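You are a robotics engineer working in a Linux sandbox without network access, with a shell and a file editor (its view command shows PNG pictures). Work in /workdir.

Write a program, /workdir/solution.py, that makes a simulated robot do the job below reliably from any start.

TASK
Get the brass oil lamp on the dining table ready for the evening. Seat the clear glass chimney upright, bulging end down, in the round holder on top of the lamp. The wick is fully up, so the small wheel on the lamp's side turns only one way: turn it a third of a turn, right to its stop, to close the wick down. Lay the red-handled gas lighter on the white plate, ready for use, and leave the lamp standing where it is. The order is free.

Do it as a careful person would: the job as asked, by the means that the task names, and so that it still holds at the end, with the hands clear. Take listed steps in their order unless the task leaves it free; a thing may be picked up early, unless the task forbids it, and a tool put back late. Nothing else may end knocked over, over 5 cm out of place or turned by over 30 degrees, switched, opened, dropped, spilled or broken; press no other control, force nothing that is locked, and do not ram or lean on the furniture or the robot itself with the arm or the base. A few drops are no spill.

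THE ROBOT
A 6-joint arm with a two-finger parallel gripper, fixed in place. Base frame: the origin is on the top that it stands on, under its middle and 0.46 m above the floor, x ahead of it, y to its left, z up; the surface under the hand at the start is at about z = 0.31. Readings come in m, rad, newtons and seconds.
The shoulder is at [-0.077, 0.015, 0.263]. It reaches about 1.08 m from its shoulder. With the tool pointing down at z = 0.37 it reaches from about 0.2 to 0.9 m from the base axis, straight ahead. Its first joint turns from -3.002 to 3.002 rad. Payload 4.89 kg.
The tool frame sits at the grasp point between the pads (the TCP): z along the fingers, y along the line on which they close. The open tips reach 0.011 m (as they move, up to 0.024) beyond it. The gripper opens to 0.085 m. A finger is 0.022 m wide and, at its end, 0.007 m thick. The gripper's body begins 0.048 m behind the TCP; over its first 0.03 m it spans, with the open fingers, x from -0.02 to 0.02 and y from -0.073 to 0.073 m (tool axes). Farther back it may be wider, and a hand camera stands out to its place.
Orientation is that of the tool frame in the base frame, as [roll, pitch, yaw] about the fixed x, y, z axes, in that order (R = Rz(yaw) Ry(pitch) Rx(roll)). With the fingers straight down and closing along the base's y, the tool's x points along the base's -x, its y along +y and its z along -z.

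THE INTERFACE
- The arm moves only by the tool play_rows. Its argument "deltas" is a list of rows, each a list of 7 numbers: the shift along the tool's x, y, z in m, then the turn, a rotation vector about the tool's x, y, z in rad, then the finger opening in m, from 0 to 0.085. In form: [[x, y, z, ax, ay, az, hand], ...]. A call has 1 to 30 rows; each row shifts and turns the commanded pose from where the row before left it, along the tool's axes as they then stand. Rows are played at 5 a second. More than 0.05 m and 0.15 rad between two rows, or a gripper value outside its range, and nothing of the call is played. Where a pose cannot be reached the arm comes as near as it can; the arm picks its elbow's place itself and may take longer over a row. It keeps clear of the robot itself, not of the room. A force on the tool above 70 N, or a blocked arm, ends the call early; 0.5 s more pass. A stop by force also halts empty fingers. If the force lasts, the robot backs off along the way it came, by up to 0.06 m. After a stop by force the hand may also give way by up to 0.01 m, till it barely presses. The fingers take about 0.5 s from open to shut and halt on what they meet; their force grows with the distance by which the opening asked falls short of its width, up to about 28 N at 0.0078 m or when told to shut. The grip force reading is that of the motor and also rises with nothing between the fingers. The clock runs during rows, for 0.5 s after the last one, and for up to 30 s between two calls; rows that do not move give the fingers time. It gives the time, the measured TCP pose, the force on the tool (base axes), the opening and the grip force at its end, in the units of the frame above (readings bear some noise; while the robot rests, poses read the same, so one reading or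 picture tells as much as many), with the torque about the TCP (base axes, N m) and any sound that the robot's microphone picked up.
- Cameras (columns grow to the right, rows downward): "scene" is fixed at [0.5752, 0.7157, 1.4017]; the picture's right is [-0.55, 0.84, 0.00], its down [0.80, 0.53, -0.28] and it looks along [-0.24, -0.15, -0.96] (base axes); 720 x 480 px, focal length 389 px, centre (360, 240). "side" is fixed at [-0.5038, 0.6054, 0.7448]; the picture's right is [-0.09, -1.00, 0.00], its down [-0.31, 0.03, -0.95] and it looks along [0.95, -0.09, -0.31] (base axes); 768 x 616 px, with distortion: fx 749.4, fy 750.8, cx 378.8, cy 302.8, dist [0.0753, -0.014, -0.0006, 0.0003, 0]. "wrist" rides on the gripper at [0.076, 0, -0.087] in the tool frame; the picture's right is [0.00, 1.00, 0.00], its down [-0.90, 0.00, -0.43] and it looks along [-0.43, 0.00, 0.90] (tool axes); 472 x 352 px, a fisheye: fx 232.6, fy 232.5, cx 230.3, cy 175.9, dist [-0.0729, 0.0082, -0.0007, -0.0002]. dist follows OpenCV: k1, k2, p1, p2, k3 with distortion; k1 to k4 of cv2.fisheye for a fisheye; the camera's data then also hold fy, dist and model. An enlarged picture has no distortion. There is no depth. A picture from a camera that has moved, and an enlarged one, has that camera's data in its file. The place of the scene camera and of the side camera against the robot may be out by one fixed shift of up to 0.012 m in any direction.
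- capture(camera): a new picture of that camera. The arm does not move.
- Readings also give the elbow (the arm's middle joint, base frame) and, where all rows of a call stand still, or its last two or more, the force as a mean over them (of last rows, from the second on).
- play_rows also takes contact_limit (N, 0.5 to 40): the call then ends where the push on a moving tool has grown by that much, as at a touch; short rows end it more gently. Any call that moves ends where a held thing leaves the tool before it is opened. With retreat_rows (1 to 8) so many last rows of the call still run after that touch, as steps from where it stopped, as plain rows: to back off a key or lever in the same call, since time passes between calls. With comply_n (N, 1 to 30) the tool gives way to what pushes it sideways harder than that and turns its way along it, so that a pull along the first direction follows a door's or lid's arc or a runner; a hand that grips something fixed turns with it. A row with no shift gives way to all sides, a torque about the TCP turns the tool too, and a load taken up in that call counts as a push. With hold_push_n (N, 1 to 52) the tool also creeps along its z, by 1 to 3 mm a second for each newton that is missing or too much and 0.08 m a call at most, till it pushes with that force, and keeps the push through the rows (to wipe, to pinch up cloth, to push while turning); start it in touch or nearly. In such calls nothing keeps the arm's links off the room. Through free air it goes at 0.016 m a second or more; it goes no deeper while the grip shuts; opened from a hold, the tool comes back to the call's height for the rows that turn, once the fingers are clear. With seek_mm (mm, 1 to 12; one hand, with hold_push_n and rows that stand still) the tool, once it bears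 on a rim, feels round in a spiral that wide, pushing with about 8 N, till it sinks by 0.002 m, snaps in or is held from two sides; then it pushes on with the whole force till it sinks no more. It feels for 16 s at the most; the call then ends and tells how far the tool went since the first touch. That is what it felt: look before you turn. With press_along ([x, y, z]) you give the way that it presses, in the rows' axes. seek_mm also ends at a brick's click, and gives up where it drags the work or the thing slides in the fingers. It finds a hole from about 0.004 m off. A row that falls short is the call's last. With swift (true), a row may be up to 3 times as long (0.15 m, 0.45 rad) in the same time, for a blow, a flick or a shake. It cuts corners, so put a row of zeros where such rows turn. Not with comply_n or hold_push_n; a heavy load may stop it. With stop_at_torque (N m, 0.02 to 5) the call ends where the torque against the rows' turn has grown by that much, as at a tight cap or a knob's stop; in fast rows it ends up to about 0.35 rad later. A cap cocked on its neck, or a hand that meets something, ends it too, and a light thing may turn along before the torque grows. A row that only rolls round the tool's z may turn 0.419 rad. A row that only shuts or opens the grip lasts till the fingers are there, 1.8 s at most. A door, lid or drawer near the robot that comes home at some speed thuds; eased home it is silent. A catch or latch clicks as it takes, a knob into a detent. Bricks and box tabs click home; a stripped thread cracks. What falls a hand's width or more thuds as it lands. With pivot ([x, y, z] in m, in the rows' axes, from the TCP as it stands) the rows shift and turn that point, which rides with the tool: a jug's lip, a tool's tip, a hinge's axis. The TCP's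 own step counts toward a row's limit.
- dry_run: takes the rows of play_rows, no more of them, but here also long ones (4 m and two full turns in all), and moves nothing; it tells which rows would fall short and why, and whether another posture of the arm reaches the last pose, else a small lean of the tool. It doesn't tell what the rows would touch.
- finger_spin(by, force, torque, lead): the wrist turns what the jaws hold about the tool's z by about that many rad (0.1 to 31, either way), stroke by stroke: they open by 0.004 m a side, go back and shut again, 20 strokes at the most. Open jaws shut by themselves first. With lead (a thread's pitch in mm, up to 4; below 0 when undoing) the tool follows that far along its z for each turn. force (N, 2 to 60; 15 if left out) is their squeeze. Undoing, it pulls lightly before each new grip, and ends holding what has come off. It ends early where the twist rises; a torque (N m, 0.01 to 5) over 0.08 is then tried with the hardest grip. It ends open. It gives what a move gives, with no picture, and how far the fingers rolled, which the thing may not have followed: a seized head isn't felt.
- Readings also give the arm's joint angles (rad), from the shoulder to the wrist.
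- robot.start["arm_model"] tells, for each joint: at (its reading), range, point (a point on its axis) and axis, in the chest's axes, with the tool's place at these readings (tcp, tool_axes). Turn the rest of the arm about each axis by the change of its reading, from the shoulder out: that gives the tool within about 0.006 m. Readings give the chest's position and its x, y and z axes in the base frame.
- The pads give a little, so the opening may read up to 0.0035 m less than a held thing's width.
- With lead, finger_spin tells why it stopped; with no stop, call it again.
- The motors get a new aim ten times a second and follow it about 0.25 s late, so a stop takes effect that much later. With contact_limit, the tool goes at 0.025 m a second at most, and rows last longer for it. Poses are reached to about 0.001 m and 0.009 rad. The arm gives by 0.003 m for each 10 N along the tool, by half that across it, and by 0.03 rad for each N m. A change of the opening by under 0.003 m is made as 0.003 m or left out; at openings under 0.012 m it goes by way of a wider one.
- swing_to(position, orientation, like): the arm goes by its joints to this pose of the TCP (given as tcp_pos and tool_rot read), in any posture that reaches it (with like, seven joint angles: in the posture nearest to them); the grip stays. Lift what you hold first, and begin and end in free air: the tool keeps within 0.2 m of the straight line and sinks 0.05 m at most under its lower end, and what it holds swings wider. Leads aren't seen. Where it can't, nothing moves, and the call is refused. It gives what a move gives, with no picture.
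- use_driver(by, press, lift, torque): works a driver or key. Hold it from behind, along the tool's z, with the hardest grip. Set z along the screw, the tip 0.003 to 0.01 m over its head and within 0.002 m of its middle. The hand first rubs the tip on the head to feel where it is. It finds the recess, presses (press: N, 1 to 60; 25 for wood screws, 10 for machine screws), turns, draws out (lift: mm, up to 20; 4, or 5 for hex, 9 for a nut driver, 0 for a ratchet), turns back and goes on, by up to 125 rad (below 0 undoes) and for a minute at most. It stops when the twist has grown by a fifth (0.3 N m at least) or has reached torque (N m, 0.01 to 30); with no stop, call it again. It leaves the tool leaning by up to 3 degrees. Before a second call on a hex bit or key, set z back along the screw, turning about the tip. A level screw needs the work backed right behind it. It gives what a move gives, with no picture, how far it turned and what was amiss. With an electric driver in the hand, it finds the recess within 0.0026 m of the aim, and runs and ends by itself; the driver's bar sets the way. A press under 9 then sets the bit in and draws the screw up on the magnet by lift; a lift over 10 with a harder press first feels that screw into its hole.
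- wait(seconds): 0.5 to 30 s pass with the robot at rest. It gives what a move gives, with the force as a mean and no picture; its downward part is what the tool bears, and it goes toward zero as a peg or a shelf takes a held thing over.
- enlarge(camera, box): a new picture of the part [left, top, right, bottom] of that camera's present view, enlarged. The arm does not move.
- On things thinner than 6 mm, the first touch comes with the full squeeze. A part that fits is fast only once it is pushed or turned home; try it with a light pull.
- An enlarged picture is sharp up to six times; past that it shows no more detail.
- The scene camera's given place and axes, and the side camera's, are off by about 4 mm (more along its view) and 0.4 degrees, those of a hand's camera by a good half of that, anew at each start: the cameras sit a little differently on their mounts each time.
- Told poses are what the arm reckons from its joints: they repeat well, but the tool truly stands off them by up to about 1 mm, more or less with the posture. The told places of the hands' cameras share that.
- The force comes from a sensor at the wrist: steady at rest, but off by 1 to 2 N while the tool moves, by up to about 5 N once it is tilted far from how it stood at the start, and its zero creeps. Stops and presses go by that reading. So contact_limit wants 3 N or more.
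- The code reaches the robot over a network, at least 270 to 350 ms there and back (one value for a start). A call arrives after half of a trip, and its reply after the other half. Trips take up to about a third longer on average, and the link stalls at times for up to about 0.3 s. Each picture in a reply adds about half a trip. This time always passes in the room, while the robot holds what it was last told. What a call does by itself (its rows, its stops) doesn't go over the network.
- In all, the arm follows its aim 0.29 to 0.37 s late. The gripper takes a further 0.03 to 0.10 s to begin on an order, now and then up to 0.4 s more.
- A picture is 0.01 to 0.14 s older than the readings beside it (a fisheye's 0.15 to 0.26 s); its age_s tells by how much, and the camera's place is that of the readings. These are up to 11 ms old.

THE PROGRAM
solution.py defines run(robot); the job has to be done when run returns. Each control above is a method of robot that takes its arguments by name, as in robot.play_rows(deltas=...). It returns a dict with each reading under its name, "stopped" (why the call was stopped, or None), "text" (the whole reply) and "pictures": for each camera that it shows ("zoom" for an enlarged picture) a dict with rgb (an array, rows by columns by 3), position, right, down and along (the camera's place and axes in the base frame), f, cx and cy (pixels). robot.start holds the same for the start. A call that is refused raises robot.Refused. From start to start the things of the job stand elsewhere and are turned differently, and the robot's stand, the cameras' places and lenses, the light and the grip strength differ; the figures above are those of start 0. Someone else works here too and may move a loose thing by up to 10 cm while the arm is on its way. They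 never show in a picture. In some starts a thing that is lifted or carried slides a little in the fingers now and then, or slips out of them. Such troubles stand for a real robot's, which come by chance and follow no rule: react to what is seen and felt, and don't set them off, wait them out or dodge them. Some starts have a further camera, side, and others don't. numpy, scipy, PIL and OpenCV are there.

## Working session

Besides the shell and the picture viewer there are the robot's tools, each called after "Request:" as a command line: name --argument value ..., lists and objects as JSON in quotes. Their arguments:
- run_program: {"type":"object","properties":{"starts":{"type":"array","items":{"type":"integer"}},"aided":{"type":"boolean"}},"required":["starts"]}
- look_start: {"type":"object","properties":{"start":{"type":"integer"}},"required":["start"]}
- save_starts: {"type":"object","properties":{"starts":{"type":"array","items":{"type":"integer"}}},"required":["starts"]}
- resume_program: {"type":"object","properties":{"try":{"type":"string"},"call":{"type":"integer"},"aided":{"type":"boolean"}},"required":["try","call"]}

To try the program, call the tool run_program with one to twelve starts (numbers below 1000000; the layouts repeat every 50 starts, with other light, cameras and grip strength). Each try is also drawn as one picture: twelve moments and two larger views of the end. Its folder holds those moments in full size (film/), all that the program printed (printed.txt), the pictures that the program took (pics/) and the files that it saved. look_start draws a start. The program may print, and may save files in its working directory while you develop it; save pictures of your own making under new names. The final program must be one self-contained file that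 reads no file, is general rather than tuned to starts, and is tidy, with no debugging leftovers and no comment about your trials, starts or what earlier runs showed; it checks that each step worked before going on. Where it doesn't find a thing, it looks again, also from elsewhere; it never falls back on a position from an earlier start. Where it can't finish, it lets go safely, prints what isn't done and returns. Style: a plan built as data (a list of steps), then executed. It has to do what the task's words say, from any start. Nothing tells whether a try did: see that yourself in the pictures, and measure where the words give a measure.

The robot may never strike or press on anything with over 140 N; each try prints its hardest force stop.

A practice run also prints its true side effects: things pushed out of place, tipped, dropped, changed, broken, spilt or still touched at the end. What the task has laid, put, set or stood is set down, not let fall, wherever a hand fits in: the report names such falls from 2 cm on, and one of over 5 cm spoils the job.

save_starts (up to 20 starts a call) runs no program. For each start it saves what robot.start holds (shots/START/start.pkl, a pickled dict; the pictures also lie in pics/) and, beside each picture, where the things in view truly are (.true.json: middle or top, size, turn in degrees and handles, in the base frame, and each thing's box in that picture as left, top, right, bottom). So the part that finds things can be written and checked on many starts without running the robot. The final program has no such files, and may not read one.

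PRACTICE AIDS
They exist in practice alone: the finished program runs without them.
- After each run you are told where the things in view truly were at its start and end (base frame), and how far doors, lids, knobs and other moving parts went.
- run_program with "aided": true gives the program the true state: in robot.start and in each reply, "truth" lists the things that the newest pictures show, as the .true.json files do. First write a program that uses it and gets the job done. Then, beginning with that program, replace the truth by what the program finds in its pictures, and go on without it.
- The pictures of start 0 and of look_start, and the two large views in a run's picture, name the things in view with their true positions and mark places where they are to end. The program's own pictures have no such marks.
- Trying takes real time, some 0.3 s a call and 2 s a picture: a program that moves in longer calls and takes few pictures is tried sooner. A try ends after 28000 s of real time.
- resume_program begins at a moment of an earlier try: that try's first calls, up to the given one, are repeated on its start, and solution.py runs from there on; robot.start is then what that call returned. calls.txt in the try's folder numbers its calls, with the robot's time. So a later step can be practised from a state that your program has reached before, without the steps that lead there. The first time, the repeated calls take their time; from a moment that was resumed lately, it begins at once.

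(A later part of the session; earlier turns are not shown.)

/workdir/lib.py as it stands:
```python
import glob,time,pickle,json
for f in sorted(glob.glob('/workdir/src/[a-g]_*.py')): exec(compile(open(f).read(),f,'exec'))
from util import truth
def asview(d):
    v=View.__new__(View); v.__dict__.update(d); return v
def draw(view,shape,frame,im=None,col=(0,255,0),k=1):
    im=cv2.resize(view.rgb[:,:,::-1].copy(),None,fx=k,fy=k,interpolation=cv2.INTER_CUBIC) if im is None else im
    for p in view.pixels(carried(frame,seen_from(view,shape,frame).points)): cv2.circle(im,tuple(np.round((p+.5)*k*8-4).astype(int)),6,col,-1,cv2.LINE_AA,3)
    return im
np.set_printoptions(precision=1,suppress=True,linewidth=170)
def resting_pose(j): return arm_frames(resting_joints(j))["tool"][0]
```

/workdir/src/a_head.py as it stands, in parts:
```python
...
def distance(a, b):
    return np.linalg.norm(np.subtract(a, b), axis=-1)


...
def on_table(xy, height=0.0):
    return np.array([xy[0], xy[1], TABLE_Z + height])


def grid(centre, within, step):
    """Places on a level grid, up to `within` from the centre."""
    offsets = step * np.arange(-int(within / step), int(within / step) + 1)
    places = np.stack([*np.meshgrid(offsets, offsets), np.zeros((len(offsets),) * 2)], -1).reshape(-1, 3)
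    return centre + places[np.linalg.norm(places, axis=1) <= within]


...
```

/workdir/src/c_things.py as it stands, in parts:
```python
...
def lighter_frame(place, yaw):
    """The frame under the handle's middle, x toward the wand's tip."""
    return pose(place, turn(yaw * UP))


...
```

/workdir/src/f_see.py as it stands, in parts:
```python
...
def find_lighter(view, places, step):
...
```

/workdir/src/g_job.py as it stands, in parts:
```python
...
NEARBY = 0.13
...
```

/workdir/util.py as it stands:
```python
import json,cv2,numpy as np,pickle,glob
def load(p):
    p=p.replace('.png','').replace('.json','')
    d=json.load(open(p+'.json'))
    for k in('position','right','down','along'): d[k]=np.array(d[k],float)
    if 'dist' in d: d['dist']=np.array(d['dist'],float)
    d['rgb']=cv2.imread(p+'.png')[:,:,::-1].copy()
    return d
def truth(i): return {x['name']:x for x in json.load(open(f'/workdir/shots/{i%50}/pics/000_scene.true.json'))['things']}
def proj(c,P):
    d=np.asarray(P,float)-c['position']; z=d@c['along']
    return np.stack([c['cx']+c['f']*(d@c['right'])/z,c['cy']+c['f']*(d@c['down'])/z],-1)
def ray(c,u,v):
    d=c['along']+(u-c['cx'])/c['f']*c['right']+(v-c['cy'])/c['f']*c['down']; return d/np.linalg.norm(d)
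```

```bash
cd /workdir && ls runs | tail -14; for s in 88 91; do echo "== $s"; d=$(ls -d runs/020_*$s); grep -v spot $d/log.txt | cut -c1-190 | head -70; done
```

```text
017_start98
018_start11
018_start21
018_start44
019_start11
019_start27
019_start44
019_start7
020_start21
020_start44
020_start86
020_start88
020_start91
020_start96
== 88
   0.0 #0 == find the things on the table 1
   0.0 #3 == measure the lamp and the cameras 1
  19.8 #10 cal [-0.6 -1.4 -3.7] [ 10.5  -6.8 -15.1]
  19.8 #10 == lighter 0 7
  30.1 #17 plan_lighter [  0.  -57.3   0. ]
  43.5 #22 grip lighter 0.0221
  45.6 #23 stopped stopped in row 5: the held thing left the tool; the commanded pose is now the measured one [0.3064, 0.7588, 0.3756] [-0.3  0.  -0.5]
  45.6 #23 PRINT Trouble in 'lighter 0': the arm was stopped: stopped in row 5: the held thing left the tool; the commanded pose is now the measured one
  51.7 #26 == lighter 0 7
  64.6 #33 plan_lighter [  0.  -57.3   0. ]
  78.5 #38 grip lighter 0.0221
  80.7 #39 TRUTH gas lighter [0.24, 0.713, 0.324] -140.0 0 -> [0.265, 0.698, 0.324] -117.0 0 tcp [0.3046, 0.7667, 0.3758] w 0.0
  80.7 #39 stopped stopped in row 5: the held thing left the tool; the commanded pose is now the measured one [0.3046, 0.7667, 0.3758] [-0.5 -0.1 -0.6]
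  80.7 #39 PRINT Trouble in 'lighter 0': the arm was stopped: stopped in row 5: the held thing left the tool; the commanded pose is now the measured one
  86.8 #42 == lighter 0 7
 100.1 #49 plan_lighter [ 0.  57.3  0. ]
 117.8 #54 grip lighter 0.0221
 125.1 #56 TRUTH gas lighter [0.266, 0.697, 0.348] -117.0 0 -> [0.157, 0.569, 0.396] 8.0 10 tcp [0.0796, 0.5593, 0.4391] w 0.0221
 126.2 #57 PRINT dropping at 0.138 from the plate
 128.2 #58 TRUTH gas lighter [0.157, 0.568, 0.398] 7.0 10 -> [0.151, 0.575, 0.321] 23.0 90 tcp [0.0795, 0.5595, 0.441] w 0.0602
 130.1 #59 PRINT Trouble in 'lighter 0': dropped on purpose
 136.1 #62 == lighter 0 7
 145.9 #70 plan_lighter [ 0.  57.3 -9. ]
 158.5 #74 stopped stopped in row 16: the force on the tool changed by as much as was asked; the commanded po [0.0751, 0.5461, 0.3442] [-0.2  0.6  1.8]
 161.5 #76 grip lighter 0.0288
 165.7 #78 TRUTH gas lighter [0.151, 0.574, 0.353] 23.0 90 -> [0.187, 0.445, 0.424] 0.0 99 tcp [0.1057, 0.4444, 0.4496] w 0.0288
 165.7 #79 still plate_outline True 0.32 [0.2 0.2 0. ]
 172.4 #81 stopped stopped in row 15: the force on the tool changed by as much as was asked; the commanded po [0.105, 0.4439, 0.3733] [ 0.3 -0.1  0.6]
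 172.4 #81 touch lighter 13.7 [ 0.3 -0.1  0.6]
 174.3 #82 stopped stopped in row 5: the force on the tool changed by as much as was asked; the commanded pos [0.1048, 0.4442, 0.3716] [0.5 0.2 1.5]
 176.0 #83 TRUTH gas lighter [0.186, 0.445, 0.344] 0.0 97 -> [0.186, 0.445, 0.342] 1.0 90 tcp [0.105, 0.4433, 0.3712] w 0.0454
 182.1 #88 == lighter 1 7
 186.2 #93 plan_lighter [ 0.  57.3  0. ]
 192.6 #96 PRINT Trouble in 'lighter 1': the lighter isn't seen where it was
 198.0 #98 == lighter 1 7
 204.0 #105 plan_lighter [ 0.  57.3  0. ]
 218.1 #110 grip lighter 0.0282
 224.4 #113 TRUTH gas lighter [0.186, 0.446, 0.38] 1.0 90 -> [0.22, 0.468, 0.455] -43.0 63 tcp [0.162, 0.5255, 0.4559] w 0.0282
 224.4 #113 PRINT dropping at 0.063 from the plate
 226.5 #114 TRUTH gas lighter [0.22, 0.468, 0.455] -43.0 63 -> [0.224, 0.411, 0.337] -20.0 1 tcp [0.1619, 0.5255, 0.4558] w 0.0608
 228.4 #115 PRINT Trouble in 'lighter 1': dropped on purpose
 234.5 #118 == lighter 1 7
 244.8 #127 plan_lighter [ 0.  57.3  0. ]
 260.3 #132 grip lighter 0.0221
 265.3 #136 still plate_outline True 0.32 [-0.6  1.3  0. ]
 272.9 #138 stopped stopped in row 20: the force on the tool changed by as much as was asked; the commanded po [0.1067, 0.4528, 0.3623] [ 0.4 -0.5  1. ]
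 272.9 #138 touch lighter 2.7 [ 0.4 -0.5  1. ]
 274.6 #139 TRUTH gas lighter [0.186, 0.439, 0.351] -10.0 1 -> [0.187, 0.439, 0.342] -10.0 3 tcp [0.1066, 0.4528, 0.3623] w 0.0461
 281.1 #144 == lighter 2 7
 286.4 #150 plan_lighter [ 0.  57.3  0. ]
 299.7 #155 grip lighter 0.0221
 304.0 #157 TRUTH gas lighter [0.187, 0.439, 0.381] -10.0 3 -> [0.189, 0.456, 0.399] 3.0 28 tcp [0.107, 0.4571, 0.4342] w 0.0221
 304.0 #157 PRINT dropping at 0.042 from the plate
 306.0 #158 TRUTH gas lighter [0.189, 0.456, 0.399] 3.0 28 -> [0.21, 0.452, 0.339] 7.0 86 tcp [0.1071, 0.4572, 0.4341] w 0.0602
 307.9 #159 PRINT Trouble in 'lighter 2': dropped on purpose
 314.1 #162 == lighter 2 7
 322.0 #169 plan_lighter [ 0.  57.3  0. ]
 329.8 #172 PRINT Trouble in 'lighter 2': the lighter isn't seen where it was
 334.9 #174 == lighter 2 7
 340.6 #181 plan_lighter [ 0.  57.3  0. ]
 355.3 #187 TRUTH gas lighter [0.21, 0.452, 0.339] 7.0 86 -> [0.21, 0.452, 0.34] 7.0 90 tcp [0.1299, 0.4432, 0.3489] w 0.0282
 355.3 #187 grip lighter 0.0282
 359.0 #190 still plate_outline True 0.32 [-0.1  0.4  0. ]
 367.2 #192 stopped stopped in row 23: the force on the tool changed by as much as was asked; the commanded po [0.1052, 0.4437, 0.3553] [0.9 0.  0.6]
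 367.2 #192 touch lighter -4.3 [0.9 0.  0.6]
 375.4 #198 == lighter 3 7
 380.2 #203 plan_lighter [ 0.  57.3  0. ]
 387.0 #206 PRINT Trouble in 'lighter 3': the lighter isn't seen where it was
 392.5 #208 == lighter 3 7
 398.7 #215 plan_lighter [ 0.  57.3  0. ]
== 91
   0.0 #0 == find the things on the table 1
   0.0 #3 == measure the lamp and the cameras 1
  18.7 #10 cal [-0.6 -4.   0.3] [  0.1 -10.   -6.4]
  18.7 #10 == lighter 0 7
  30.3 #18 plan_lighter [  0.  -57.3   0. ]
  44.4 #23 grip lighter 0.0218
  50.4 #25 TRUTH gas lighter [0.195, 0.689, 0.364] 146.0 1 -> [0.1, 0.508, 0.426] -137.0 4 tcp [0.1604, 0.566, 0.4334] w 0.0218
  50.4 #25 PRINT dropping at 0.11 from the plate
  52.4 #26 TRUTH gas lighter [0.1, 0.508, 0.426] -137.0 4 -> [0.102, 0.53, 0.358] -145.0 18 tcp [0.1605, 0.5661, 0.4337] w 0.0601
  54.3 #27 PRINT Trouble in 'lighter 0': dropped on purpose
  60.5 #30 == lighter 0 7
  70.1 #37 plan_lighter [  0.  -57.3   0. ]
  85.0 #42 grip lighter 0.0218
  89.2 #45 still plate_outline True 0.37 [0.2 1.8 0. ]
  96.9 #47 stopped stopped in row 20: the force on the tool changed by as much as was asked; the commanded po [0.1605, 0.4833, 0.3617] [0.4 0.6 1.5]
  96.9 #47 touch lighter 2.1 [0.4 0.6 1.5]
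  98.7 #48 TRUTH gas lighter [0.091, 0.443, 0.385] -150.0 17 -> [0.086, 0.44, 0.341] -150.0 3 tcp [0.1605, 0.4833, 0.3616] w 0.0464
 105.7 #53 == lighter 1 7
 109.7 #58 plan_lighter [  0.  -57.3   0. ]
 123.5 #63 grip lighter 0.0218
 129.9 #65 TRUTH gas lighter [0.086, 0.439, 0.381] -150.0 3 -> [0.095, 0.62, 0.432] 122.0 21 tcp [0.1367, 0.5527, 0.4543] w 0.0218
 129.9 #65 PRINT dropping at 0.102 from the plate
 131.8 #66 TRUTH gas lighter [0.095, 0.62, 0.432] 122.0 21 -> [0.085, 0.619, 0.335] 108.0 91 tcp [0.137, 0.5525, 0.4542] w 0.0605
 133.8 #67 PRINT Trouble in 'lighter 1': dropped on purpose
 140.0 #70 == lighter 1 7
 146.9 #77 plan_lighter [  0.  -57.3   0. ]
 153.8 #80 PRINT Trouble in 'lighter 1': the lighter isn't seen where it was
 159.2 #82 == lighter 1 7
 166.1 #89 plan_lighter [  0.  -57.3   0. ]
 178.8 #93 stopped stopped in row 16: the force on the tool changed by as much as was asked; the commanded po [0.111, 0.5407, 0.3555] [ 0.  -1.6  3.6]
 182.2 #95 grip lighter 0.0281
 187.8 #98 TRUTH gas lighter [0.084, 0.62, 0.365] 109.0 90 -> [0.098, 0.533, 0.339] 120.0 98 tcp [0.1546, 0.4621, 0.4357] w 0.0
 187.8 #98 stopped stopped in row 8: the held thing left the tool; the commanded pose is now the measured one [0.1546, 0.4621, 0.4357] [ 0.1 -0.2  0.7]
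 187.8 #98 PRINT Trouble in 'lighter 1': the arm was stopped: stopped in row 8: the held thing left the tool; the commanded pose is now the measured one
 194.0 #101 == lighter 1 7
 200.1 #108 plan_lighter [  0.  -57.3   0. ]
 215.0 #113 TRUTH gas lighter [0.098, 0.533, 0.339] 120.0 98 -> [0.099, 0.533, 0.339] 121.0 92 tcp [0.1407, 0.4634, 0.3487] w 0.0285
 215.0 #113 grip lighter 0.0285
 219.7 #116 still plate_outline True 0.39 [ 0.9 -0.3  0. ]
 227.8 #118 stopped stopped in row 22: the force on the tool changed by as much as was asked; the commanded po [0.1663, 0.4347, 0.3578] [ 0.  -0.3  1.4]
 227.8 #118 touch lighter -1.8 [ 0.  -0.3  1.4]
 236.2 #124 == lighter 2 7
 240.2 #129 plan_lighter [  0.  -57.3   0. ]
 254.0 #134 grip lighter 0.0281
 264.1 #137 TRUTH gas lighter [0.089, 0.461, 0.381] 161.0 90 -> [0.193, 0.538, 0.428] -18.0 78 tcp [0.1138, 0.562, 0.4435] w 0.0281
 265.5 #138 PRINT dropping at 0.113 from the plate
 267.5 #139 TRUTH gas lighter [0.187, 0.535, 0.427] -24.0 78 -> [0.188, 0.556, 0.321] -41.0 90 tcp [0.1112, 0.5664, 0.4453] w 0.0605
 269.4 #140 PRINT Trouble in 'lighter 2': dropped on purpose
 275.4 #143 == lighter 2 7
 282.2 #150 plan_lighter [  0.  -57.3   0. ]
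 295.9 #155 grip lighter 0.0281
 300.4 #158 still plate_outline True 0.38 [0.2 1.2 0. ]
 308.1 #160 stopped stopped in row 20: the force on the tool changed by as much as was asked; the commanded po [0.0644, 0.4904, 0.3609] [ 1.  -0.5  1. ]
 308.1 #160 touch lighter 1.3 [ 1.  -0.5  1. ]
 316.7 #166 == lighter 3 7
 320.7 #171 plan_lighter [  0.  -57.3   0. ]
 334.5 #176 grip lighter 0.0281
 341.8 #179 TRUTH gas lighter [0.127, 0.434, 0.379] -41.0 90 -> [0.152, 0.467, 0.438] 42.0 70 tcp [0.0873, 0.4125, 0.4473] w 0.0281
 341.8 #179 PRINT dropping at 0.038 from the plate
 343.8 #180 TRUTH gas lighter [0.152, 0.467, 0.438] 42.0 70 -> [0.172, 0.487, 0.338] 40.0 87 tcp [0.0873, 0.4126, 0.4474] w 0.0605
 345.8 #181 PRINT Trouble in 'lighter 3': dropped on purpose
 351.9 #184 == lighter 3 7
 360.5 #191 plan_lighter [-10.   57.3   0. ]
 376.6 #197 TRUTH gas lighter [0.172, 0.487, 0.338] 40.0 87 -> [0.172, 0.486, 0.339] 39.0 90 tcp [0.1113, 0.4367, 0.3502] w 0.0281
 376.6 #197 grip lighter 0.0281
 380.6 #200 still plate_outline True 0.29 [-1.3  0.5  0. ]
 388.4 #202 stopped stopped in row 20: the force on the tool changed by as much as was asked; the commanded po [0.0678, 0.4166, 0.3626] [ 0.4 -0.6  0.7]
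 388.4 #202 touch lighter 2.0 [ 0.4 -0.6  0.7]
 390.2 #203 TRUTH gas lighter [0.128, 0.467, 0.351] 40.0 90 -> [0.129, 0.467, 0.342] 40.0 90 tcp [0.0678, 0.4166, 0.3626] w 0.046
 397.4 #208 == take the hand clear 1
```

```bash
cd /workdir && for s in 88 44 86 96 21; do echo "== $s"; d=$(ls -d runs/020_start$s); grep -E "TRUTH|PRINT|touch|left the tool" $d/log.txt | cut -c1-170 | tail -12; done; ls runs/020_start88; cat runs/020_start88/printed.txt | tail -8 | cut -c1-300
```

```text
== 88
 367.2 #192 touch lighter -4.3 [0.9 0.  0.6]
 387.0 #206 PRINT Trouble in 'lighter 3': the lighter isn't seen where it was
 418.9 #222 TRUTH gas lighter [0.186, 0.444, 0.381] 0.0 91 -> [0.278, 0.485, 0.419] -74.0 67 tcp [0.2582, 0.5644, 0.4204] w 0.0282
 418.9 #222 PRINT dropping at 0.136 from the plate
 421.1 #223 TRUTH gas lighter [0.278, 0.485, 0.419] -74.0 67 -> [0.389, 0.511, 0.321] -87.0 90 tcp [0.2581, 0.5646, 0.4202] w 0.0608
 423.0 #224 PRINT Trouble in 'lighter 3': dropped on purpose
 455.0 #241 TRUTH gas lighter [0.389, 0.511, 0.321] -87.0 90 -> [0.387, 0.51, 0.322] -89.0 94 tcp [0.3797, 0.6051, 0.3429] w 0.0304
 456.9 #242 TRUTH gas lighter [0.387, 0.51, 0.322] -89.0 94 -> [0.387, 0.511, 0.356] -89.0 101 tcp [0.3804, 0.6058, 0.3785] w 0.0288
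 460.9 #244 TRUTH gas lighter [0.387, 0.511, 0.359] -89.0 101 -> [0.161, 0.413, 0.429] -91.0 86 tcp [0.163, 0.5083, 0.4517] w 0.0288
 468.9 #248 touch lighter 8.9 [-0.2 -0.2 -1.7]
 472.5 #250 TRUTH gas lighter [0.162, 0.415, 0.344] -91.0 87 -> [0.162, 0.415, 0.342] -90.0 90 tcp [0.1627, 0.5104, 0.3676] w 0.0464
 482.7 #256 PRINT The lamp is ready.
== 44
 234.7 #122 TRUTH gas lighter [0.434, 0.758, 0.382] -90.0 3 -> [0.437, 0.763, 0.427] -79.0 21 tcp [0.4242, 0.8322, 0.447] w 0.022
 234.7 #122 PRINT dropping at 0.051 from the plate
 236.6 #123 TRUTH gas lighter [0.437, 0.763, 0.427] -79.0 21 -> [0.456, 0.762, 0.342] -81.0 89 tcp [0.4243, 0.8321, 0.4468] w 0.06
 239.0 #124 PRINT Trouble in 'lighter 2': dropped on purpose
 279.9 #144 touch lighter -11.5 [-0.5  0.3  0.6]
 312.1 #162 TRUTH gas lighter [0.44, 0.759, 0.381] -81.0 90 -> [0.455, 0.757, 0.424] -94.0 105 tcp [0.4628, 0.8306, 0.4319] w 0.028
 312.1 #162 PRINT dropping at 0.05 from the plate
 314.2 #163 TRUTH gas lighter [0.455, 0.757, 0.424] -94.0 105 -> [0.46, 0.754, 0.342] -91.0 89 tcp [0.4628, 0.8306, 0.4318] w 0.0604
 316.2 #164 PRINT Trouble in 'lighter 3': dropped on purpose
 337.4 #178 PRINT Trouble in 'lighter 3': the lighter isn't seen where it was
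 378.1 #198 touch lighter -9.8 [-0.6  0.5  0.6]
 393.6 #206 PRINT The lamp is ready.
== 86
 233.8 #114 PRINT Trouble in 'lighter 2': dropped on purpose
 264.8 #129 TRUTH gas lighter [0.097, 0.608, 0.348] 65.0 92 -> [0.094, 0.609, 0.349] 67.0 89 tcp [0.0612, 0.5345, 0.3484] w 0.0279
 276.6 #134 touch lighter 2.7 [ 0.2 -0.9  0.9]
 278.4 #135 TRUTH gas lighter [0.028, 0.553, 0.362] 70.0 90 -> [0.028, 0.555, 0.342] 70.0 90 tcp [-0.0001, 0.4764, 0.3623] w 0.0459
 314.0 #153 TRUTH gas lighter [0.027, 0.555, 0.38] 70.0 90 -> [0.055, 0.583, 0.436] 79.0 98 tcp [0.0384, 0.5022, 0.4515] w 0.0279
 314.0 #153 PRINT dropping at 0.032 from the plate
 316.1 #154 TRUTH gas lighter [0.055, 0.583, 0.436] 79.0 98 -> [0.055, 0.595, 0.338] 79.0 94 tcp [0.0384, 0.5022, 0.4514] w 0.0609
 318.1 #155 PRINT Trouble in 'lighter 3': dropped on purpose
 349.8 #170 TRUTH gas lighter [0.055, 0.595, 0.338] 79.0 94 -> [0.055, 0.595, 0.338] 80.0 90 tcp [0.0405, 0.5154, 0.3485] w 0.0279
 361.9 #175 touch lighter 0.4 [0.4 0.  0.9]
 363.8 #176 TRUTH gas lighter [0.025, 0.555, 0.35] 80.0 90 -> [0.025, 0.556, 0.342] 80.0 90 tcp [0.0106, 0.475, 0.36] w 0.0459
 378.4 #182 PRINT The lamp is ready.
== 96
 254.3 #130 TRUTH gas lighter [0.317, 0.415, 0.378] 8.0 89 -> [0.244, 0.389, 0.397] -169.0 74 tcp [0.3211, 0.3993, 0.4226] w 0.0279
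 256.0 #131 PRINT dropping at 0.076 from the plate
 258.0 #132 TRUTH gas lighter [0.249, 0.404, 0.404] 179.0 72 -> [0.248, 0.429, 0.345] -174.0 178 tcp [0.3272, 0.3985, 0.4252] w 0.0598
 260.1 #133 PRINT Trouble in 'lighter 2': dropped on purpose
 282.9 #146 PRINT Trouble in 'lighter 2': the lighter isn't seen where it was
 323.2 #166 touch lighter -2.7 [ 1.1 -0.1  0.9]
 343.8 #181 PRINT Trouble in 'lighter 3': the lighter isn't seen where it was
 375.2 #197 PRINT dropping at 0.102 from the plate
 377.4 #198 TRUTH gas lighter [0.244, 0.578, 0.42] 118.0 176 -> [0.293, 0.616, 0.321] 136.0 90 tcp [0.2816, 0.5056, 0.417] w 0.0605
 379.9 #199 PRINT Trouble in 'lighter 3': dropped on purpose
 423.5 #221 touch lighter 1.5 [0.5 0.5 1.7]
 436.2 #228 PRINT Not done: lighter 1
== 21
 255.7 #151 PRINT Trouble in 'lighter 2': the fingers did not close on the lighter
 280.3 #166 PRINT Trouble in 'lighter 2': the fingers did not close on the lighter
 304.6 #181 PRINT Trouble in 'lighter 2': the fingers did not close on the lighter
 328.8 #196 PRINT Trouble in 'lighter 2': the fingers did not close on the lighter
 353.2 #211 PRINT Trouble in 'lighter 3': the fingers did not close on the lighter
 378.7 #226 PRINT Trouble in 'lighter 3': the fingers did not close on the lighter
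 403.0 #241 PRINT Trouble in 'lighter 3': the fingers did not close on the lighter
 427.2 #256 PRINT Trouble in 'lighter 3': the fingers did not close on the lighter
 435.9 #260 PRINT Not done: lighter 0
 435.9 #260 PRINT Not done: lighter 1
 435.9 #260 PRINT Not done: lighter 2
 435.9 #260 PRINT Not done: lighter 3
calls.txt
film
film.png
log.txt
pics
printed.txt
replies.pkl
solution.py
Trouble in 'lighter 1': dropped on purpose
dropping at 0.042 from the plate
Trouble in 'lighter 2': dropped on purpose
Trouble in 'lighter 2': the lighter isn't seen where it was
Trouble in 'lighter 3': the lighter isn't seen where it was
dropping at 0.136 from the plate
Trouble in 'lighter 3': dropped on purpose
The lamp is ready.
```

```bash
cd /workdir && for f in runs/0*/log.txt; do if grep -q "left the tool" $f; then echo "== $f"; grep -B2 "stopped stopped.*left the tool" $f | grep -E "TRUTH|left the tool" | cut -c1-60,100-200 | sed 's/the commanded pose is now the measured one//' | head -6; fi; done 2>/dev/null | head -90
```

```text
== runs/009_start13/log.txt
 174.6 #85 TRUTH lamp chimney [0.752, 0.635, 0.4] 53.0 0 ->  0.6174, 0.5476] w 0.0
 174.6 #85 stopped stopped in row 6: the held thing left theasured one [0.7332, 0.6174, 0.5476] [-0.3  0.5  1.2]
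== runs/009_start5/log.txt
 145.0 #63 TRUTH gas lighter [0.426, 0.821, 0.325] 0.0 6 -> , 0.8204, 0.3763] w 0.0
 145.0 #63 stopped stopped in row 5: the held thing left theasured one [0.3337, 0.8204, 0.3763] [-1.3 -4.   3.3]
== runs/009_start6/log.txt
 178.9 #81 TRUTH lamp chimney [0.657, 0.6, 0.4] -58.0 0 -> [11, 0.5729, 0.5844] w 0.0
 178.9 #81 stopped stopped in row 8: the held thing left theasured one [0.6311, 0.5729, 0.5844] [ 0.1 -1.3 -0.8]
== runs/012_start23/log.txt
 168.7 #90 TRUTH gas lighter [0.425, 0.821, 0.324] 0.0 0 -> 2, 0.8223, 0.3761] w 0.0
 168.7 #90 stopped stopped in row 5: the held thing left theasured one [0.3352, 0.8223, 0.3761] [0.1 0.2 0.8]
== runs/014_start23/log.txt
  96.6 #43 TRUTH gas lighter [0.425, 0.821, 0.364] 0.0 1 -> , 0.7159, 0.5364] w 0.0
  96.6 #43 stopped stopped in row 8: the held thing left theasured one [0.2968, 0.7159, 0.5364] [0.5 0.8 1.7]
== runs/015_start25/log.txt
  44.4 #23 TRUTH gas lighter [0.355, 0.794, 0.324] -175.0 0 0.4224, 0.7996, 0.377] w 0.0
  44.4 #23 stopped stopped in row 5: the held thing left theasured one [0.4224, 0.7996, 0.377] [ 0.3  0.4 -0.6]
== runs/019_start27/log.txt
 146.3 #66 TRUTH gas lighter [0.688, 0.123, 0.364] -100.0 1 [0.7138, 0.2042, 0.4765] w 0.0
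 146.3 #66 stopped stopped in row 6: the held thing left theasured one [0.7138, 0.2042, 0.4765] [-0.5  0.2  0.2]
 227.8 #108 TRUTH lamp chimney [0.54, -0.16, 0.4] 64.0 0 -> , -0.1533, 0.5524] w 0.0
 227.8 #108 stopped stopped in row 7: the held thing left theasured one [0.5153, -0.1533, 0.5524] [ 3.6  1.4 -3.7]
== runs/020_start88/log.txt
  45.6 #23 stopped stopped in row 5: the held thing left theasured one [0.3064, 0.7588, 0.3756] [-0.3  0.  -0.5]
  80.7 #39 TRUTH gas lighter [0.24, 0.713, 0.324] -140.0 0 -.3046, 0.7667, 0.3758] w 0.0
  80.7 #39 stopped stopped in row 5: the held thing left theasured one [0.3046, 0.7667, 0.3758] [-0.5 -0.1 -0.6]
== runs/020_start91/log.txt
 187.8 #98 TRUTH gas lighter [0.084, 0.62, 0.365] 109.0 90 -.1546, 0.4621, 0.4357] w 0.0
 187.8 #98 stopped stopped in row 8: the held thing left theasured one [0.1546, 0.4621, 0.4357] [ 0.1 -0.2  0.7]
== runs/020_start96/log.txt
 187.3 #97 stopped stopped in row 5: the held thing left theasured one [0.2348, 0.4053, 0.3878] [-0.3 -0.6  0.2]
 217.1 #113 stopped stopped in row 5: the held thing left theasured one [0.2363, 0.4046, 0.3883] [1.  0.  0.9]
```

```bash
cd /workdir && for d in 014_start23 019_start27 020_start96; do echo == $d; grep -E "TRUTH gas|PRINT|touch l|left the tool|grip l" runs/$d/log.txt | cut -c1-200 | head -14; done; grep -E "spot.*plate" runs/014_start23/log.txt | head -2;  grep -E "spot.*plate" runs/019_start27/log.txt | head -2
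```

```text
== 014_start23
  92.0 #41 grip lighter 0.022
  96.6 #43 TRUTH gas lighter [0.425, 0.821, 0.364] 0.0 1 -> [0.399, 0.756, 0.324] 0.0 0 tcp [0.2968, 0.7159, 0.5364] w 0.0
  96.6 #43 stopped stopped in row 8: the held thing left the tool; the commanded pose is now the measured one [0.2968, 0.7159, 0.5364] [0.5 0.8 1.7]
  96.6 #43 PRINT Trouble in 'lay the lighter on the plate': the arm was stopped: stopped in row 8: the held thing left the tool; the commanded pose is now the measured one
 134.2 #61 grip lighter 0.022
 148.6 #66 touch lighter 1.1 [0.2 0.3 0.9]
 150.4 #67 TRUTH gas lighter [0.245, 0.43, 0.348] -10.0 0 -> [0.246, 0.43, 0.342] -10.0 3 tcp [0.1695, 0.4438, 0.3607] w 0.0458
 189.7 #84 PRINT belief of lamp shifted by [ 0.01  -0.059  0.   ]
 195.8 #88 PRINT Trouble in 'seat the chimney in the holder': the lamp isn't seen where it was
 278.9 #127 PRINT The lamp is ready.
== 019_start27
  88.5 #42 grip lighter 0.022
  97.0 #45 PRINT Trouble in 'lay the lighter on the plate': aborted on purpose
 101.9 #47 TRUTH gas lighter [0.898, 0.229, 0.438] -130.0 0 -> [0.689, 0.124, 0.43] -100.0 4 tcp [0.7012, 0.1904, 0.4493] w 0.022
 114.7 #51 TRUTH gas lighter [0.689, 0.122, 0.323] -100.0 3 -> [0.689, 0.123, 0.324] -100.0 0 tcp [0.7014, 0.1888, 0.3418] w 0.0461
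 142.4 #64 grip lighter 0.022
 146.3 #66 TRUTH gas lighter [0.688, 0.123, 0.364] -100.0 1 -> [0.762, 0.134, 0.321] -110.0 90 tcp [0.7138, 0.2042, 0.4765] w 0.0
 146.3 #66 stopped stopped in row 6: the held thing left the tool; the commanded pose is now the measured one [0.7138, 0.2042, 0.4765] [-0.5  0.2  0.2]
 146.3 #66 PRINT Trouble in 'lay the lighter on the plate': the arm was stopped: stopped in row 6: the held thing left the tool; the commanded pose is now the measured one
 173.0 #81 PRINT Trouble in 'lay the lighter on the plate': the lighter isn't seen where it was
 200.8 #95 PRINT Trouble in 'lay the lighter on the plate': the fingers did not close on the lighter
 227.8 #108 stopped stopped in row 7: the held thing left the tool; the commanded pose is now the measured one [0.5153, -0.1533, 0.5524] [ 3.6  1.4 -3.7]
 227.8 #108 PRINT Trouble in 'seat the chimney in the holder': the arm was stopped: stopped in row 7: the held thing left the tool; the commanded pose is now the measured one
 261.3 #126 PRINT belief of lamp shifted by [-0.01   0.059  0.   ]
 266.6 #129 PRINT Trouble in 'seat the chimney in the holder': the lamp isn't seen where it was
== 020_start96
  47.0 #21 grip lighter 0.0221
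  52.0 #23 TRUTH gas lighter [0.326, 0.74, 0.363] -1.0 0 -> [0.318, 0.498, 0.426] 5.0 18 tcp [0.235, 0.4866, 0.429] w 0.0221
  53.3 #24 PRINT dropping at 0.075 from the plate
  55.3 #25 TRUTH gas lighter [0.319, 0.498, 0.425] 5.0 18 -> [0.318, 0.449, 0.339] 6.0 90 tcp [0.2366, 0.4864, 0.4283] w 0.0598
  57.4 #26 PRINT Trouble in 'lighter 0': dropped on purpose
  87.8 #43 grip lighter 0.0279
  99.7 #48 touch lighter 2.7 [ 0.9 -0.1 -0.6]
 101.6 #49 TRUTH gas lighter [0.266, 0.426, 0.353] 1.0 90 -> [0.266, 0.426, 0.342] 1.0 90 tcp [0.1848, 0.425, 0.3623] w 0.0459
 121.5 #63 PRINT Trouble in 'lighter 1': the lighter isn't seen where it was
 148.6 #77 grip lighter 0.0279
 152.7 #79 TRUTH gas lighter [0.267, 0.425, 0.381] 1.0 90 -> [0.288, 0.416, 0.445] 15.0 81 tcp [0.2088, 0.3952, 0.4625] w 0.0279
 152.7 #79 PRINT dropping at 0.037 from the plate
 154.7 #80 TRUTH gas lighter [0.288, 0.416, 0.445] 15.0 81 -> [0.316, 0.418, 0.338] 8.0 90 tcp [0.2089, 0.3952, 0.4625] w 0.0605
 156.7 #81 PRINT Trouble in 'lighter 1': dropped on purpose
   0.0 #2 spot scene plate 0.51 [200.8 430.8 310. ] err [-21.2  -5.2]
  69.7 #30 spot wrist plate 0.51 [219.9 436.  310. ] err [-2.1 -0. ]
   0.0 #2 spot scene plate 0.60 [910.9 245.1 310. ] err [-3.1 -1.9]
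  67.3 #30 spot wrist plate 0.49 [915.  247.9 310. ] err [1.  0.9]
```

```bash
cd /workdir && for f in runs/020_*/log.txt; do grep -B4 "the lighter isn't seen" $f | grep -E "spot wrist lighter|plan_l" | cut -c1-110; echo; done
```

```text
 119.8 #60 spot wrist lighter 0.43 [435.4 829.1 322. ] err [2.4 1.1]
 119.8 #62 plan_lighter [-30.  -57.3   0. ]
 126.9 #65 spot wrist lighter 0.37 [433.6 831.4 322. ] err [0.6 3.4]
 329.4 #172 spot wrist lighter 0.40 [465.1 824.8 322. ] err [3.9 0.8]
 329.4 #174 plan_lighter [-30.  -57.3   0. ]
 337.4 #178 spot wrist lighter 0.35 [462.1 825.4 322. ] err [0.9 1.4]


 186.2 #91 spot wrist lighter 0.44 [117.3 444.1 322. ] err [1.3 0.3]
 186.2 #93 plan_lighter [ 0.  57.3  0. ]
 192.6 #96 spot wrist lighter 0.37 [114.1 445.1 322. ] err [-1.9  1.4]
 322.0 #167 spot wrist lighter 0.47 [142.5 442.8 322. ] err [ 2.  -0.7]
 322.0 #169 plan_lighter [ 0.  57.3  0. ]
 329.8 #172 spot wrist lighter 0.42 [140.4 444.3 322. ] err [-0.1  0.8]
 380.2 #201 spot wrist lighter 0.44 [118.  443.9 322. ] err [ 2.  -1.1]
 380.2 #203 plan_lighter [ 0.  57.3  0. ]
 387.0 #206 spot wrist lighter 0.37 [115.5 444.9 322. ] err [-0.5 -0.1]

 146.9 #75 spot wrist lighter 0.50 [104.6 551.9 322. ] err [-2.  -0.6]
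 146.9 #77 plan_lighter [  0.  -57.3   0. ]
 153.8 #80 spot wrist lighter 0.39 [ 98.3 563.3 310. ] err [-8.3 10.9]

 114.4 #58 spot wrist lighter 0.45 [197.8 423.9 322. ] err [ 1.8 -0.9]
 114.4 #60 plan_lighter [ 0.  57.3  0. ]
 121.5 #63 spot wrist lighter 0.38 [195.2 424.6 322. ] err [-0.8 -0.2]
 274.9 #141 spot wrist lighter 0.33 [314.8 437.9 322. ] err [-2.8  1.6]
 274.9 #143 plan_lighter [ 0.  57.3  0. ]
 282.9 #146 spot wrist lighter 0.36 [318.1 436.  322. ] err [ 0.5 -0.3]
 337.3 #176 spot wrist lighter 0.37 [284.3 429.6 322. ] err [-2.7 -1.6]
 337.3 #178 plan_lighter [ 0.  57.3  0. ]
 343.8 #181 spot wrist lighter 0.36 [288.3 430.4 322. ] err [ 1.4 -0.7]
```

```bash
cd /workdir && cat plan_test.py; cat src/b_arm.py | sed -n 60,116p
```

```text
from lib import *
import os
OFFSET=float(os.environ.get("OFFSET",0.243))
def true_layout(i):
    t=truth(i); a={21:-45,28:-45,27:-45,44:0}.get(i%50,90); l=t['gas lighter']; ly=np.radians(l['yaw'])
    return Layout((heading(np.radians(a))[:2],OFFSET),None,on_table(t['oil lamp gallery']['top']),np.radians(t['oil lamp gallery']['yaw']),on_table(t['lamp chimney']['centre']),None,on_table(l['centre'])-0.07*heading(ly),ly,on_table(t['side plate']['centre']))
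import lib
def dry(i,L=None):
    """the whole job's poses and ways, without a robot"""
    L=L or true_layout(i); s=pickle.load(open(f'shots/{i}/start.pkl','rb'))
    st=dict(tool=pose(s['tcp_pos'],Rotation.from_euler('xyz',s['tool_rot']).as_matrix())); log=[]; old=lib.best_of
    def spy(e,c,w):
        k=old(e,c,w); log.append((round(float(e[k]),2),st['at'],w,k if w=='its next place' else '')); return k
    lib.best_of=spy
    q=lambda:joints_for(st['tool'])[0]
    def go(g,op=OPEN,**how): plan_way(L,st['tool'],g,op,**how); st['tool']=g
    def look(n,**how): st['at']='look '+n; k=KINDS[n]; go(view_pose(L,L.place(n)+k.middle*UP,k.away,q(),**how))
    try:
        look('lamp'); look('lamp',unlike=[st['tool']]); look('lamp')
        st['at']='wheel'; sl,sd,r,_=plan_wheel(L,q()); go(backed_off(wheel_grip(L,sl,sd,r),0.05),WHEEL_OPENING,without=['wheel'])
        look('plate'); look('lighter'); st['at']='lighter'
        p,sd,r=plan_lighter(L,q()); g=lighter_frame(L.lighter,L.lighter_yaw)@handle_grip(p,sd,r); go(backed_off(g,0.07),LIGHTER_OPENING)
        st['tool']=shifted(g,0.04*UP); H=handle_grip(p,sd); L.lighter=None; st['at']='plate'
        over,down=plan_plate(L,H,q()); go(over,0.022,held=carried_balls(np.linalg.inv(H),lighter_balls()))
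        L.put('lighter',down@np.linalg.inv(H)); st['tool']=backed_off(down,0.06); look('plate'); look('lamp'); st['at']='chimney'
        lean,yaw=plan_chimney(L); g=neck_grip(L.chimney,yaw,lean); go(before_neck(g)); C=np.linalg.inv(g)@upright(L.chimney,yaw)[0]
        st['tool']=neck_lift(g,L.chimney)[-1]; L.chimney=None; st['at']='seat'; down=plan_seat(L,C,q()); go(shifted(down,OVER_SEAT*UP),0.04,level=True,held=carried_balls(C,chimney_balls()))
        L.chimney=L.seat(); st['tool']=backed_off(down,0.06); st['at']='check'
        go(view_pose(L,L.seat()+0.09*UP,0.27,q(),wanted=unit(0.55*heading(bearing(L.seat()))-UP))); look('plate'); st['at']='park'; go(resting_pose(q()))
    except Trouble as e: log.append((-9,st['at'],str(e)))
    lib.best_of=old
    return log
if __name__=='__main__':
    t0=time.time()
    for i in range(50):
        bad=[l for l in dry(i) if l[0]<0.6]
        if bad: print(i,bad)
    print((time.time()-t0)/50)
    """How far the shoulder's housing, which stands out sideways, is from the table's edge."""
    normal, offset = table_edge
    along, across = (heading(joints[:, 0] + by)[:, :2] @ normal for by in (np.pi / 2, 0))
    return offset - SHOULDER[:2] @ normal - 0.205 * along - 0.06 * np.abs(across)


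def hand_balls(opening):
    """Balls (x, y, z, radius) in the tool frame that cover the hand, without the finger tips."""
    balls = [(0, 0, z, 0.044) for z in (-0.17, -0.145, -0.12, -0.097)]
    balls += [(0.05, 0, -0.125, 0.03), (0.078, 0, -0.108, 0.034)]
    for side in (-1, 1):
        spread = opening / 2
        balls += [(0, side * 0.04, -0.085, 0.026), (0, side * (0.036 + 0.42 * spread), -0.062, 0.022),
                  (0, side * (0.026 + 0.65 * spread), -0.04, 0.019), (0, side * (0.014 + spread), -0.02, 0.016)]
    return np.array(balls)


def tip_balls(opening):
    """Balls that cover the two finger tips."""
    ahead = 0.024 - 0.013 * (opening / 0.085) ** 2
    return np.array([(x, side * (opening / 2 + 0.0035), z, 0.005)
                     for x in (-0.007, 0.007) for side in (-1, 1) for z in (ahead - 0.004, ahead - 0.018)])


def arm_balls(frames):
    """Centres (n, m, 3) and radii (m) of balls that cover the arm's links."""
    aside, elbow, wrist, hub, link = (frames[k] for k in ("aside", "elbow", "wrist", "hub", "link"))
    z = frames["tool"][:, :3, 2]
    links = [(SHOULDER + UPPER_ARM_ASIDE * aside, elbow + UPPER_ARM_ASIDE * aside, 0.052, 18),
             (elbow + 0.02 * aside, elbow + 0.15 * aside, 0.06, 3),
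             (elbow + FOREARM_ASIDE * aside, wrist + FOREARM_ASIDE * aside, 0.042, 13),
             (wrist - 0.015 * aside, wrist + WRIST_ASIDE * aside, 0.058, 6),
             (hub - 0.113 * link, hub + 0.012 * link, 0.058, 5),
             (hub - 0.02 * z, hub + 0.06 * z, 0.043, 4)]
    centres = [a[:, None] + np.linspace(0, 1, n)[:, None] * (b - a)[:, None] for a, b, _, n in links]
    return np.concatenate(centres, 1), np.concatenate([[r] * n for _, _, r, n in links])


def gap_to(centres, radii, posts, table_edge):
    """The least gap (n) between balls and the table, or upright posts (x, y, radius, top)."""
    normal, offset = table_edge
    before = offset - centres[..., :2] @ normal
    gaps = [corner_distance(before, centres[..., 2] - TABLE_Z)]
    for x, y, radius, top in posts:
        gaps.append(corner_distance(np.hypot(centres[..., 0] - x, centres[..., 1] - y) - radius,
                                    centres[..., 2] - top))
    return (np.min(gaps, 0) - radii).min(1)


def corner_distance(a, b):
    return np.hypot(np.maximum(a, 0), np.maximum(b, 0)) + np.minimum(np.maximum(a, b), 0)


def placed_balls(tools, balls):
    return np.einsum("nij,mj->nmi", tools[:, :3, :3], balls[:, :3]) + tools[:, None, :3, 3], balls[:, 3]
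```

```bash
cd /workdir && cat lib.py | head -50; ls runs/020_start88/pics | sed -n 1,12p; cat ltest.py | head -40
```

```text
import glob,time,pickle,json
for f in sorted(glob.glob('/workdir/src/[a-g]_*.py')): exec(compile(open(f).read(),f,'exec'))
from util import truth
def asview(d):
    v=View.__new__(View); v.__dict__.update(d); return v
def draw(view,shape,frame,im=None,col=(0,255,0),k=1):
    im=cv2.resize(view.rgb[:,:,::-1].copy(),None,fx=k,fy=k,interpolation=cv2.INTER_CUBIC) if im is None else im
    for p in view.pixels(carried(frame,seen_from(view,shape,frame).points)): cv2.circle(im,tuple(np.round((p+.5)*k*8-4).astype(int)),6,col,-1,cv2.LINE_AA,3)
    return im
np.set_printoptions(precision=1,suppress=True,linewidth=170)
def resting_pose(j): return arm_frames(resting_joints(j))["tool"][0]
000_scene.json
000_scene.png
000_side.json
000_side.png
000_wrist.json
000_wrist.png
001_scene.json
001_scene.png
002_zoom.json
002_zoom.png
003_zoom.json
003_zoom.png
from lib import *
import sys,os
def build():
    S=[]
    for run in sorted(glob.glob('runs/017_*'))[::2]+['runs/019_start27','runs/012_start23','runs/015_start25']:
        R=pickle.load(open(run+'/replies.pkl','rb')); T={}; byp={}; w=0.085
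        for n,k,r in R:
            w=r.get('grip_width',w)
            for x in r.get('truth',[]): T[x['name']]=x
            if n=='capture' and 'wrist' in r['pictures'] and 'gas lighter' in [x['name'] for x in r['truth']]: byp[tuple(np.round(r['pictures']['wrist']['position'],4))]=(dict(T['gas lighter']),w)
        cal=[l for l in open(run+'/log.txt') if ' cal ' in l][0]; import re
        err=np.array([float(x) for x in re.findall(r'-?\d+\.?\d*',cal.split('cal')[1])][:3])/1000
        for f in sorted(glob.glob(run+'/pics/*_wrist.json')):
            d=json.load(open(f)); key=tuple(np.round(d['position'],4))
            if key not in byp: continue
            l,w=byp.pop(key); d['rgb']=cv2.imread(f[:-5]+'.png')[:,:,::-1]; v=View(d)
            ax=v.axes@np.linalg.inv(np.array([[0,1,0],[-0.9028,0,-0.43],[-0.43,0,0.9028]]).T); v.position=v.position+ax@err
            yaw=np.radians(l['yaw']); p=np.array(l['centre'])-0.07*heading(yaw)
            if w>0.04 and distance(v.position,p)<0.36 and distance(v.pixels(p),v.centre)<110: S.append((f,v.__dict__,p,yaw,l['tilt']))
    pickle.dump(S,open('/tmp/lset.pkl','wb'))
if not os.path.exists('/tmp/lset.pkl'): build()
import collections
G=collections.defaultdict(list); t0=time.time(); S=pickle.load(open('/tmp/lset.pkl','rb'))
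for f,v,p,yaw,tilt in S:
    v=asview(v); z=0.012 if p[2]>0.335 else 0
    s=find_lighter(v,grid(on_table(p,z)+[0.004,-0.003,0],NEARBY,0.008),0.008); off=np.linalg.inv(lighter_frame(on_table(p,z),yaw))@s.frame
    G[('side' if tilt>45 else 'plate' if z else 'table','close' if distance(v.position,p)<0.25 else 'far')].append([100*s.score,abs(1000*off[0,3]),abs(1000*off[1,3]),abs(np.degrees(np.arctan2(off[1,0],off[0,0])))])
for k in sorted(G): A=np.array(G[k]); print(k,len(A),'min',A.min(0)[0].round(),'med',np.median(A,0),'max',A.max(0))
print((time.time()-t0)/len(S))
```

```bash
cd /workdir && rm -f /tmp/lset2.pkl && sed -e "s#sorted(glob.glob('runs/017_\*'))\[::2\]+\['runs/019_start27','runs/012_start23','runs/015_start25'\]#sorted(glob.glob('runs/020_*'))#" -e 's#/tmp/lset.pkl#/tmp/lset2.pkl#g' ltest.py > ltest2.py && cat >> ltest2.py <<'E'
bad=[]
for f,v,p,yaw,tilt in S:
    v=asview(v); z=0.012 if p[2]>0.333 else 0
    s=find_lighter(v,grid(on_table(p,z)+[0.004,-0.003,0],NEARBY,0.008),0.008); off=np.linalg.inv(lighter_frame(on_table(p,z),yaw))@s.frame
    a=abs(np.degrees(np.arctan2(off[1,0],off[0,0])))
    if a>4 or abs(off[0,3])>0.008 or abs(off[1,3])>0.004:
        print(f,tilt,p[2],'%.2f'%s.score,1000*off[:2,3],round(a), round(distance(v.position,p),2)); bad.append(draw(v,lighter_outline,s.frame))
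while len(bad)%3: bad.append(bad[0]*0)
cv2.imwrite('/tmp/bad.png',np.vstack([np.hstack(bad[i:i+3]) for i in range(0,min(len(bad),9),3)]))
E
python ltest2.py
```

```text
('plate', 'close') 9 min 34.0 med [36.6  0.8  0.6  0.5] max [43.   5.2  1.7  1.1]
('plate', 'far') 23 min 29.0 med [44.9  0.9  0.8  0.4] max [48.7  4.6  2.9  5.1]
('side', 'close') 51 min 35.0 med [44.2  0.8  0.5  0.8] max [ 53.7  13.1   5.1 179.7]
('side', 'far') 110 min 33.0 med [47.6  1.7  0.6  0.6] max [53.9  7.9  4.2  1.7]
('table', 'close') 9 min 43.0 med [45.   1.   0.5  0.2] max [47.9  1.4  1.2  0.8]
('table', 'far') 12 min 46.0 med [48.2  1.   0.4  0.3] max [50.1  1.9  1.4  0.8]
0.610092389249356
runs/020_start44/pics/081_wrist.json 90 0.342 0.37 [-3.2  0.7] 178 0.18
runs/020_start44/pics/158_wrist.json 89 0.342 0.40 [-0.1  4.2] 0 0.3
runs/020_start44/pics/208_wrist.json 89 0.342 0.35 [-1.5  0.8] 179 0.18
runs/020_start44/pics/222_wrist.json 89 0.342 0.35 [-1.6  0.9] 179 0.18
runs/020_start88/pics/118_wrist.json 90 0.342 0.37 [-2.1  1.3] 178 0.18
runs/020_start88/pics/131_wrist.json 90 0.342 0.37 [-1.9  1.2] 178 0.18
runs/020_start88/pics/202_wrist.json 86 0.339 0.42 [-0.1  0.8] 179 0.18
runs/020_start88/pics/216_wrist.json 86 0.339 0.42 [-0.6  1. ] 179 0.18
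runs/020_start88/pics/238_wrist.json 90 0.342 0.37 [-0.3 -0.2] 179 0.18
runs/020_start88/pics/250_wrist.json 90 0.342 0.36 [-1.7 -0.5] 179 0.18
runs/020_start91/pics/042_wrist.json 18 0.358 0.29 [-4.6  0.7] 5 0.31
runs/020_start96/pics/079_wrist.json 90 0.342 0.38 [-0.9 -0. ] 180 0.18
runs/020_start96/pics/093_wrist.json 90 0.342 0.38 [-1.1  0. ] 180 0.18
runs/020_start96/pics/174_wrist.json 178 0.345 0.36 [-0.5  0.3] 180 0.17
runs/020_start96/pics/187_wrist.json 178 0.345 0.36 [-1.1  0.2] 180 0.17
runs/020_start96/pics/212_wrist.json 178 0.344 0.36 [-1.5  0.9] 179 0.18
runs/020_start96/pics/224_wrist.json 178 0.344 0.36 [-1.1  0.6] 180 0.18
```

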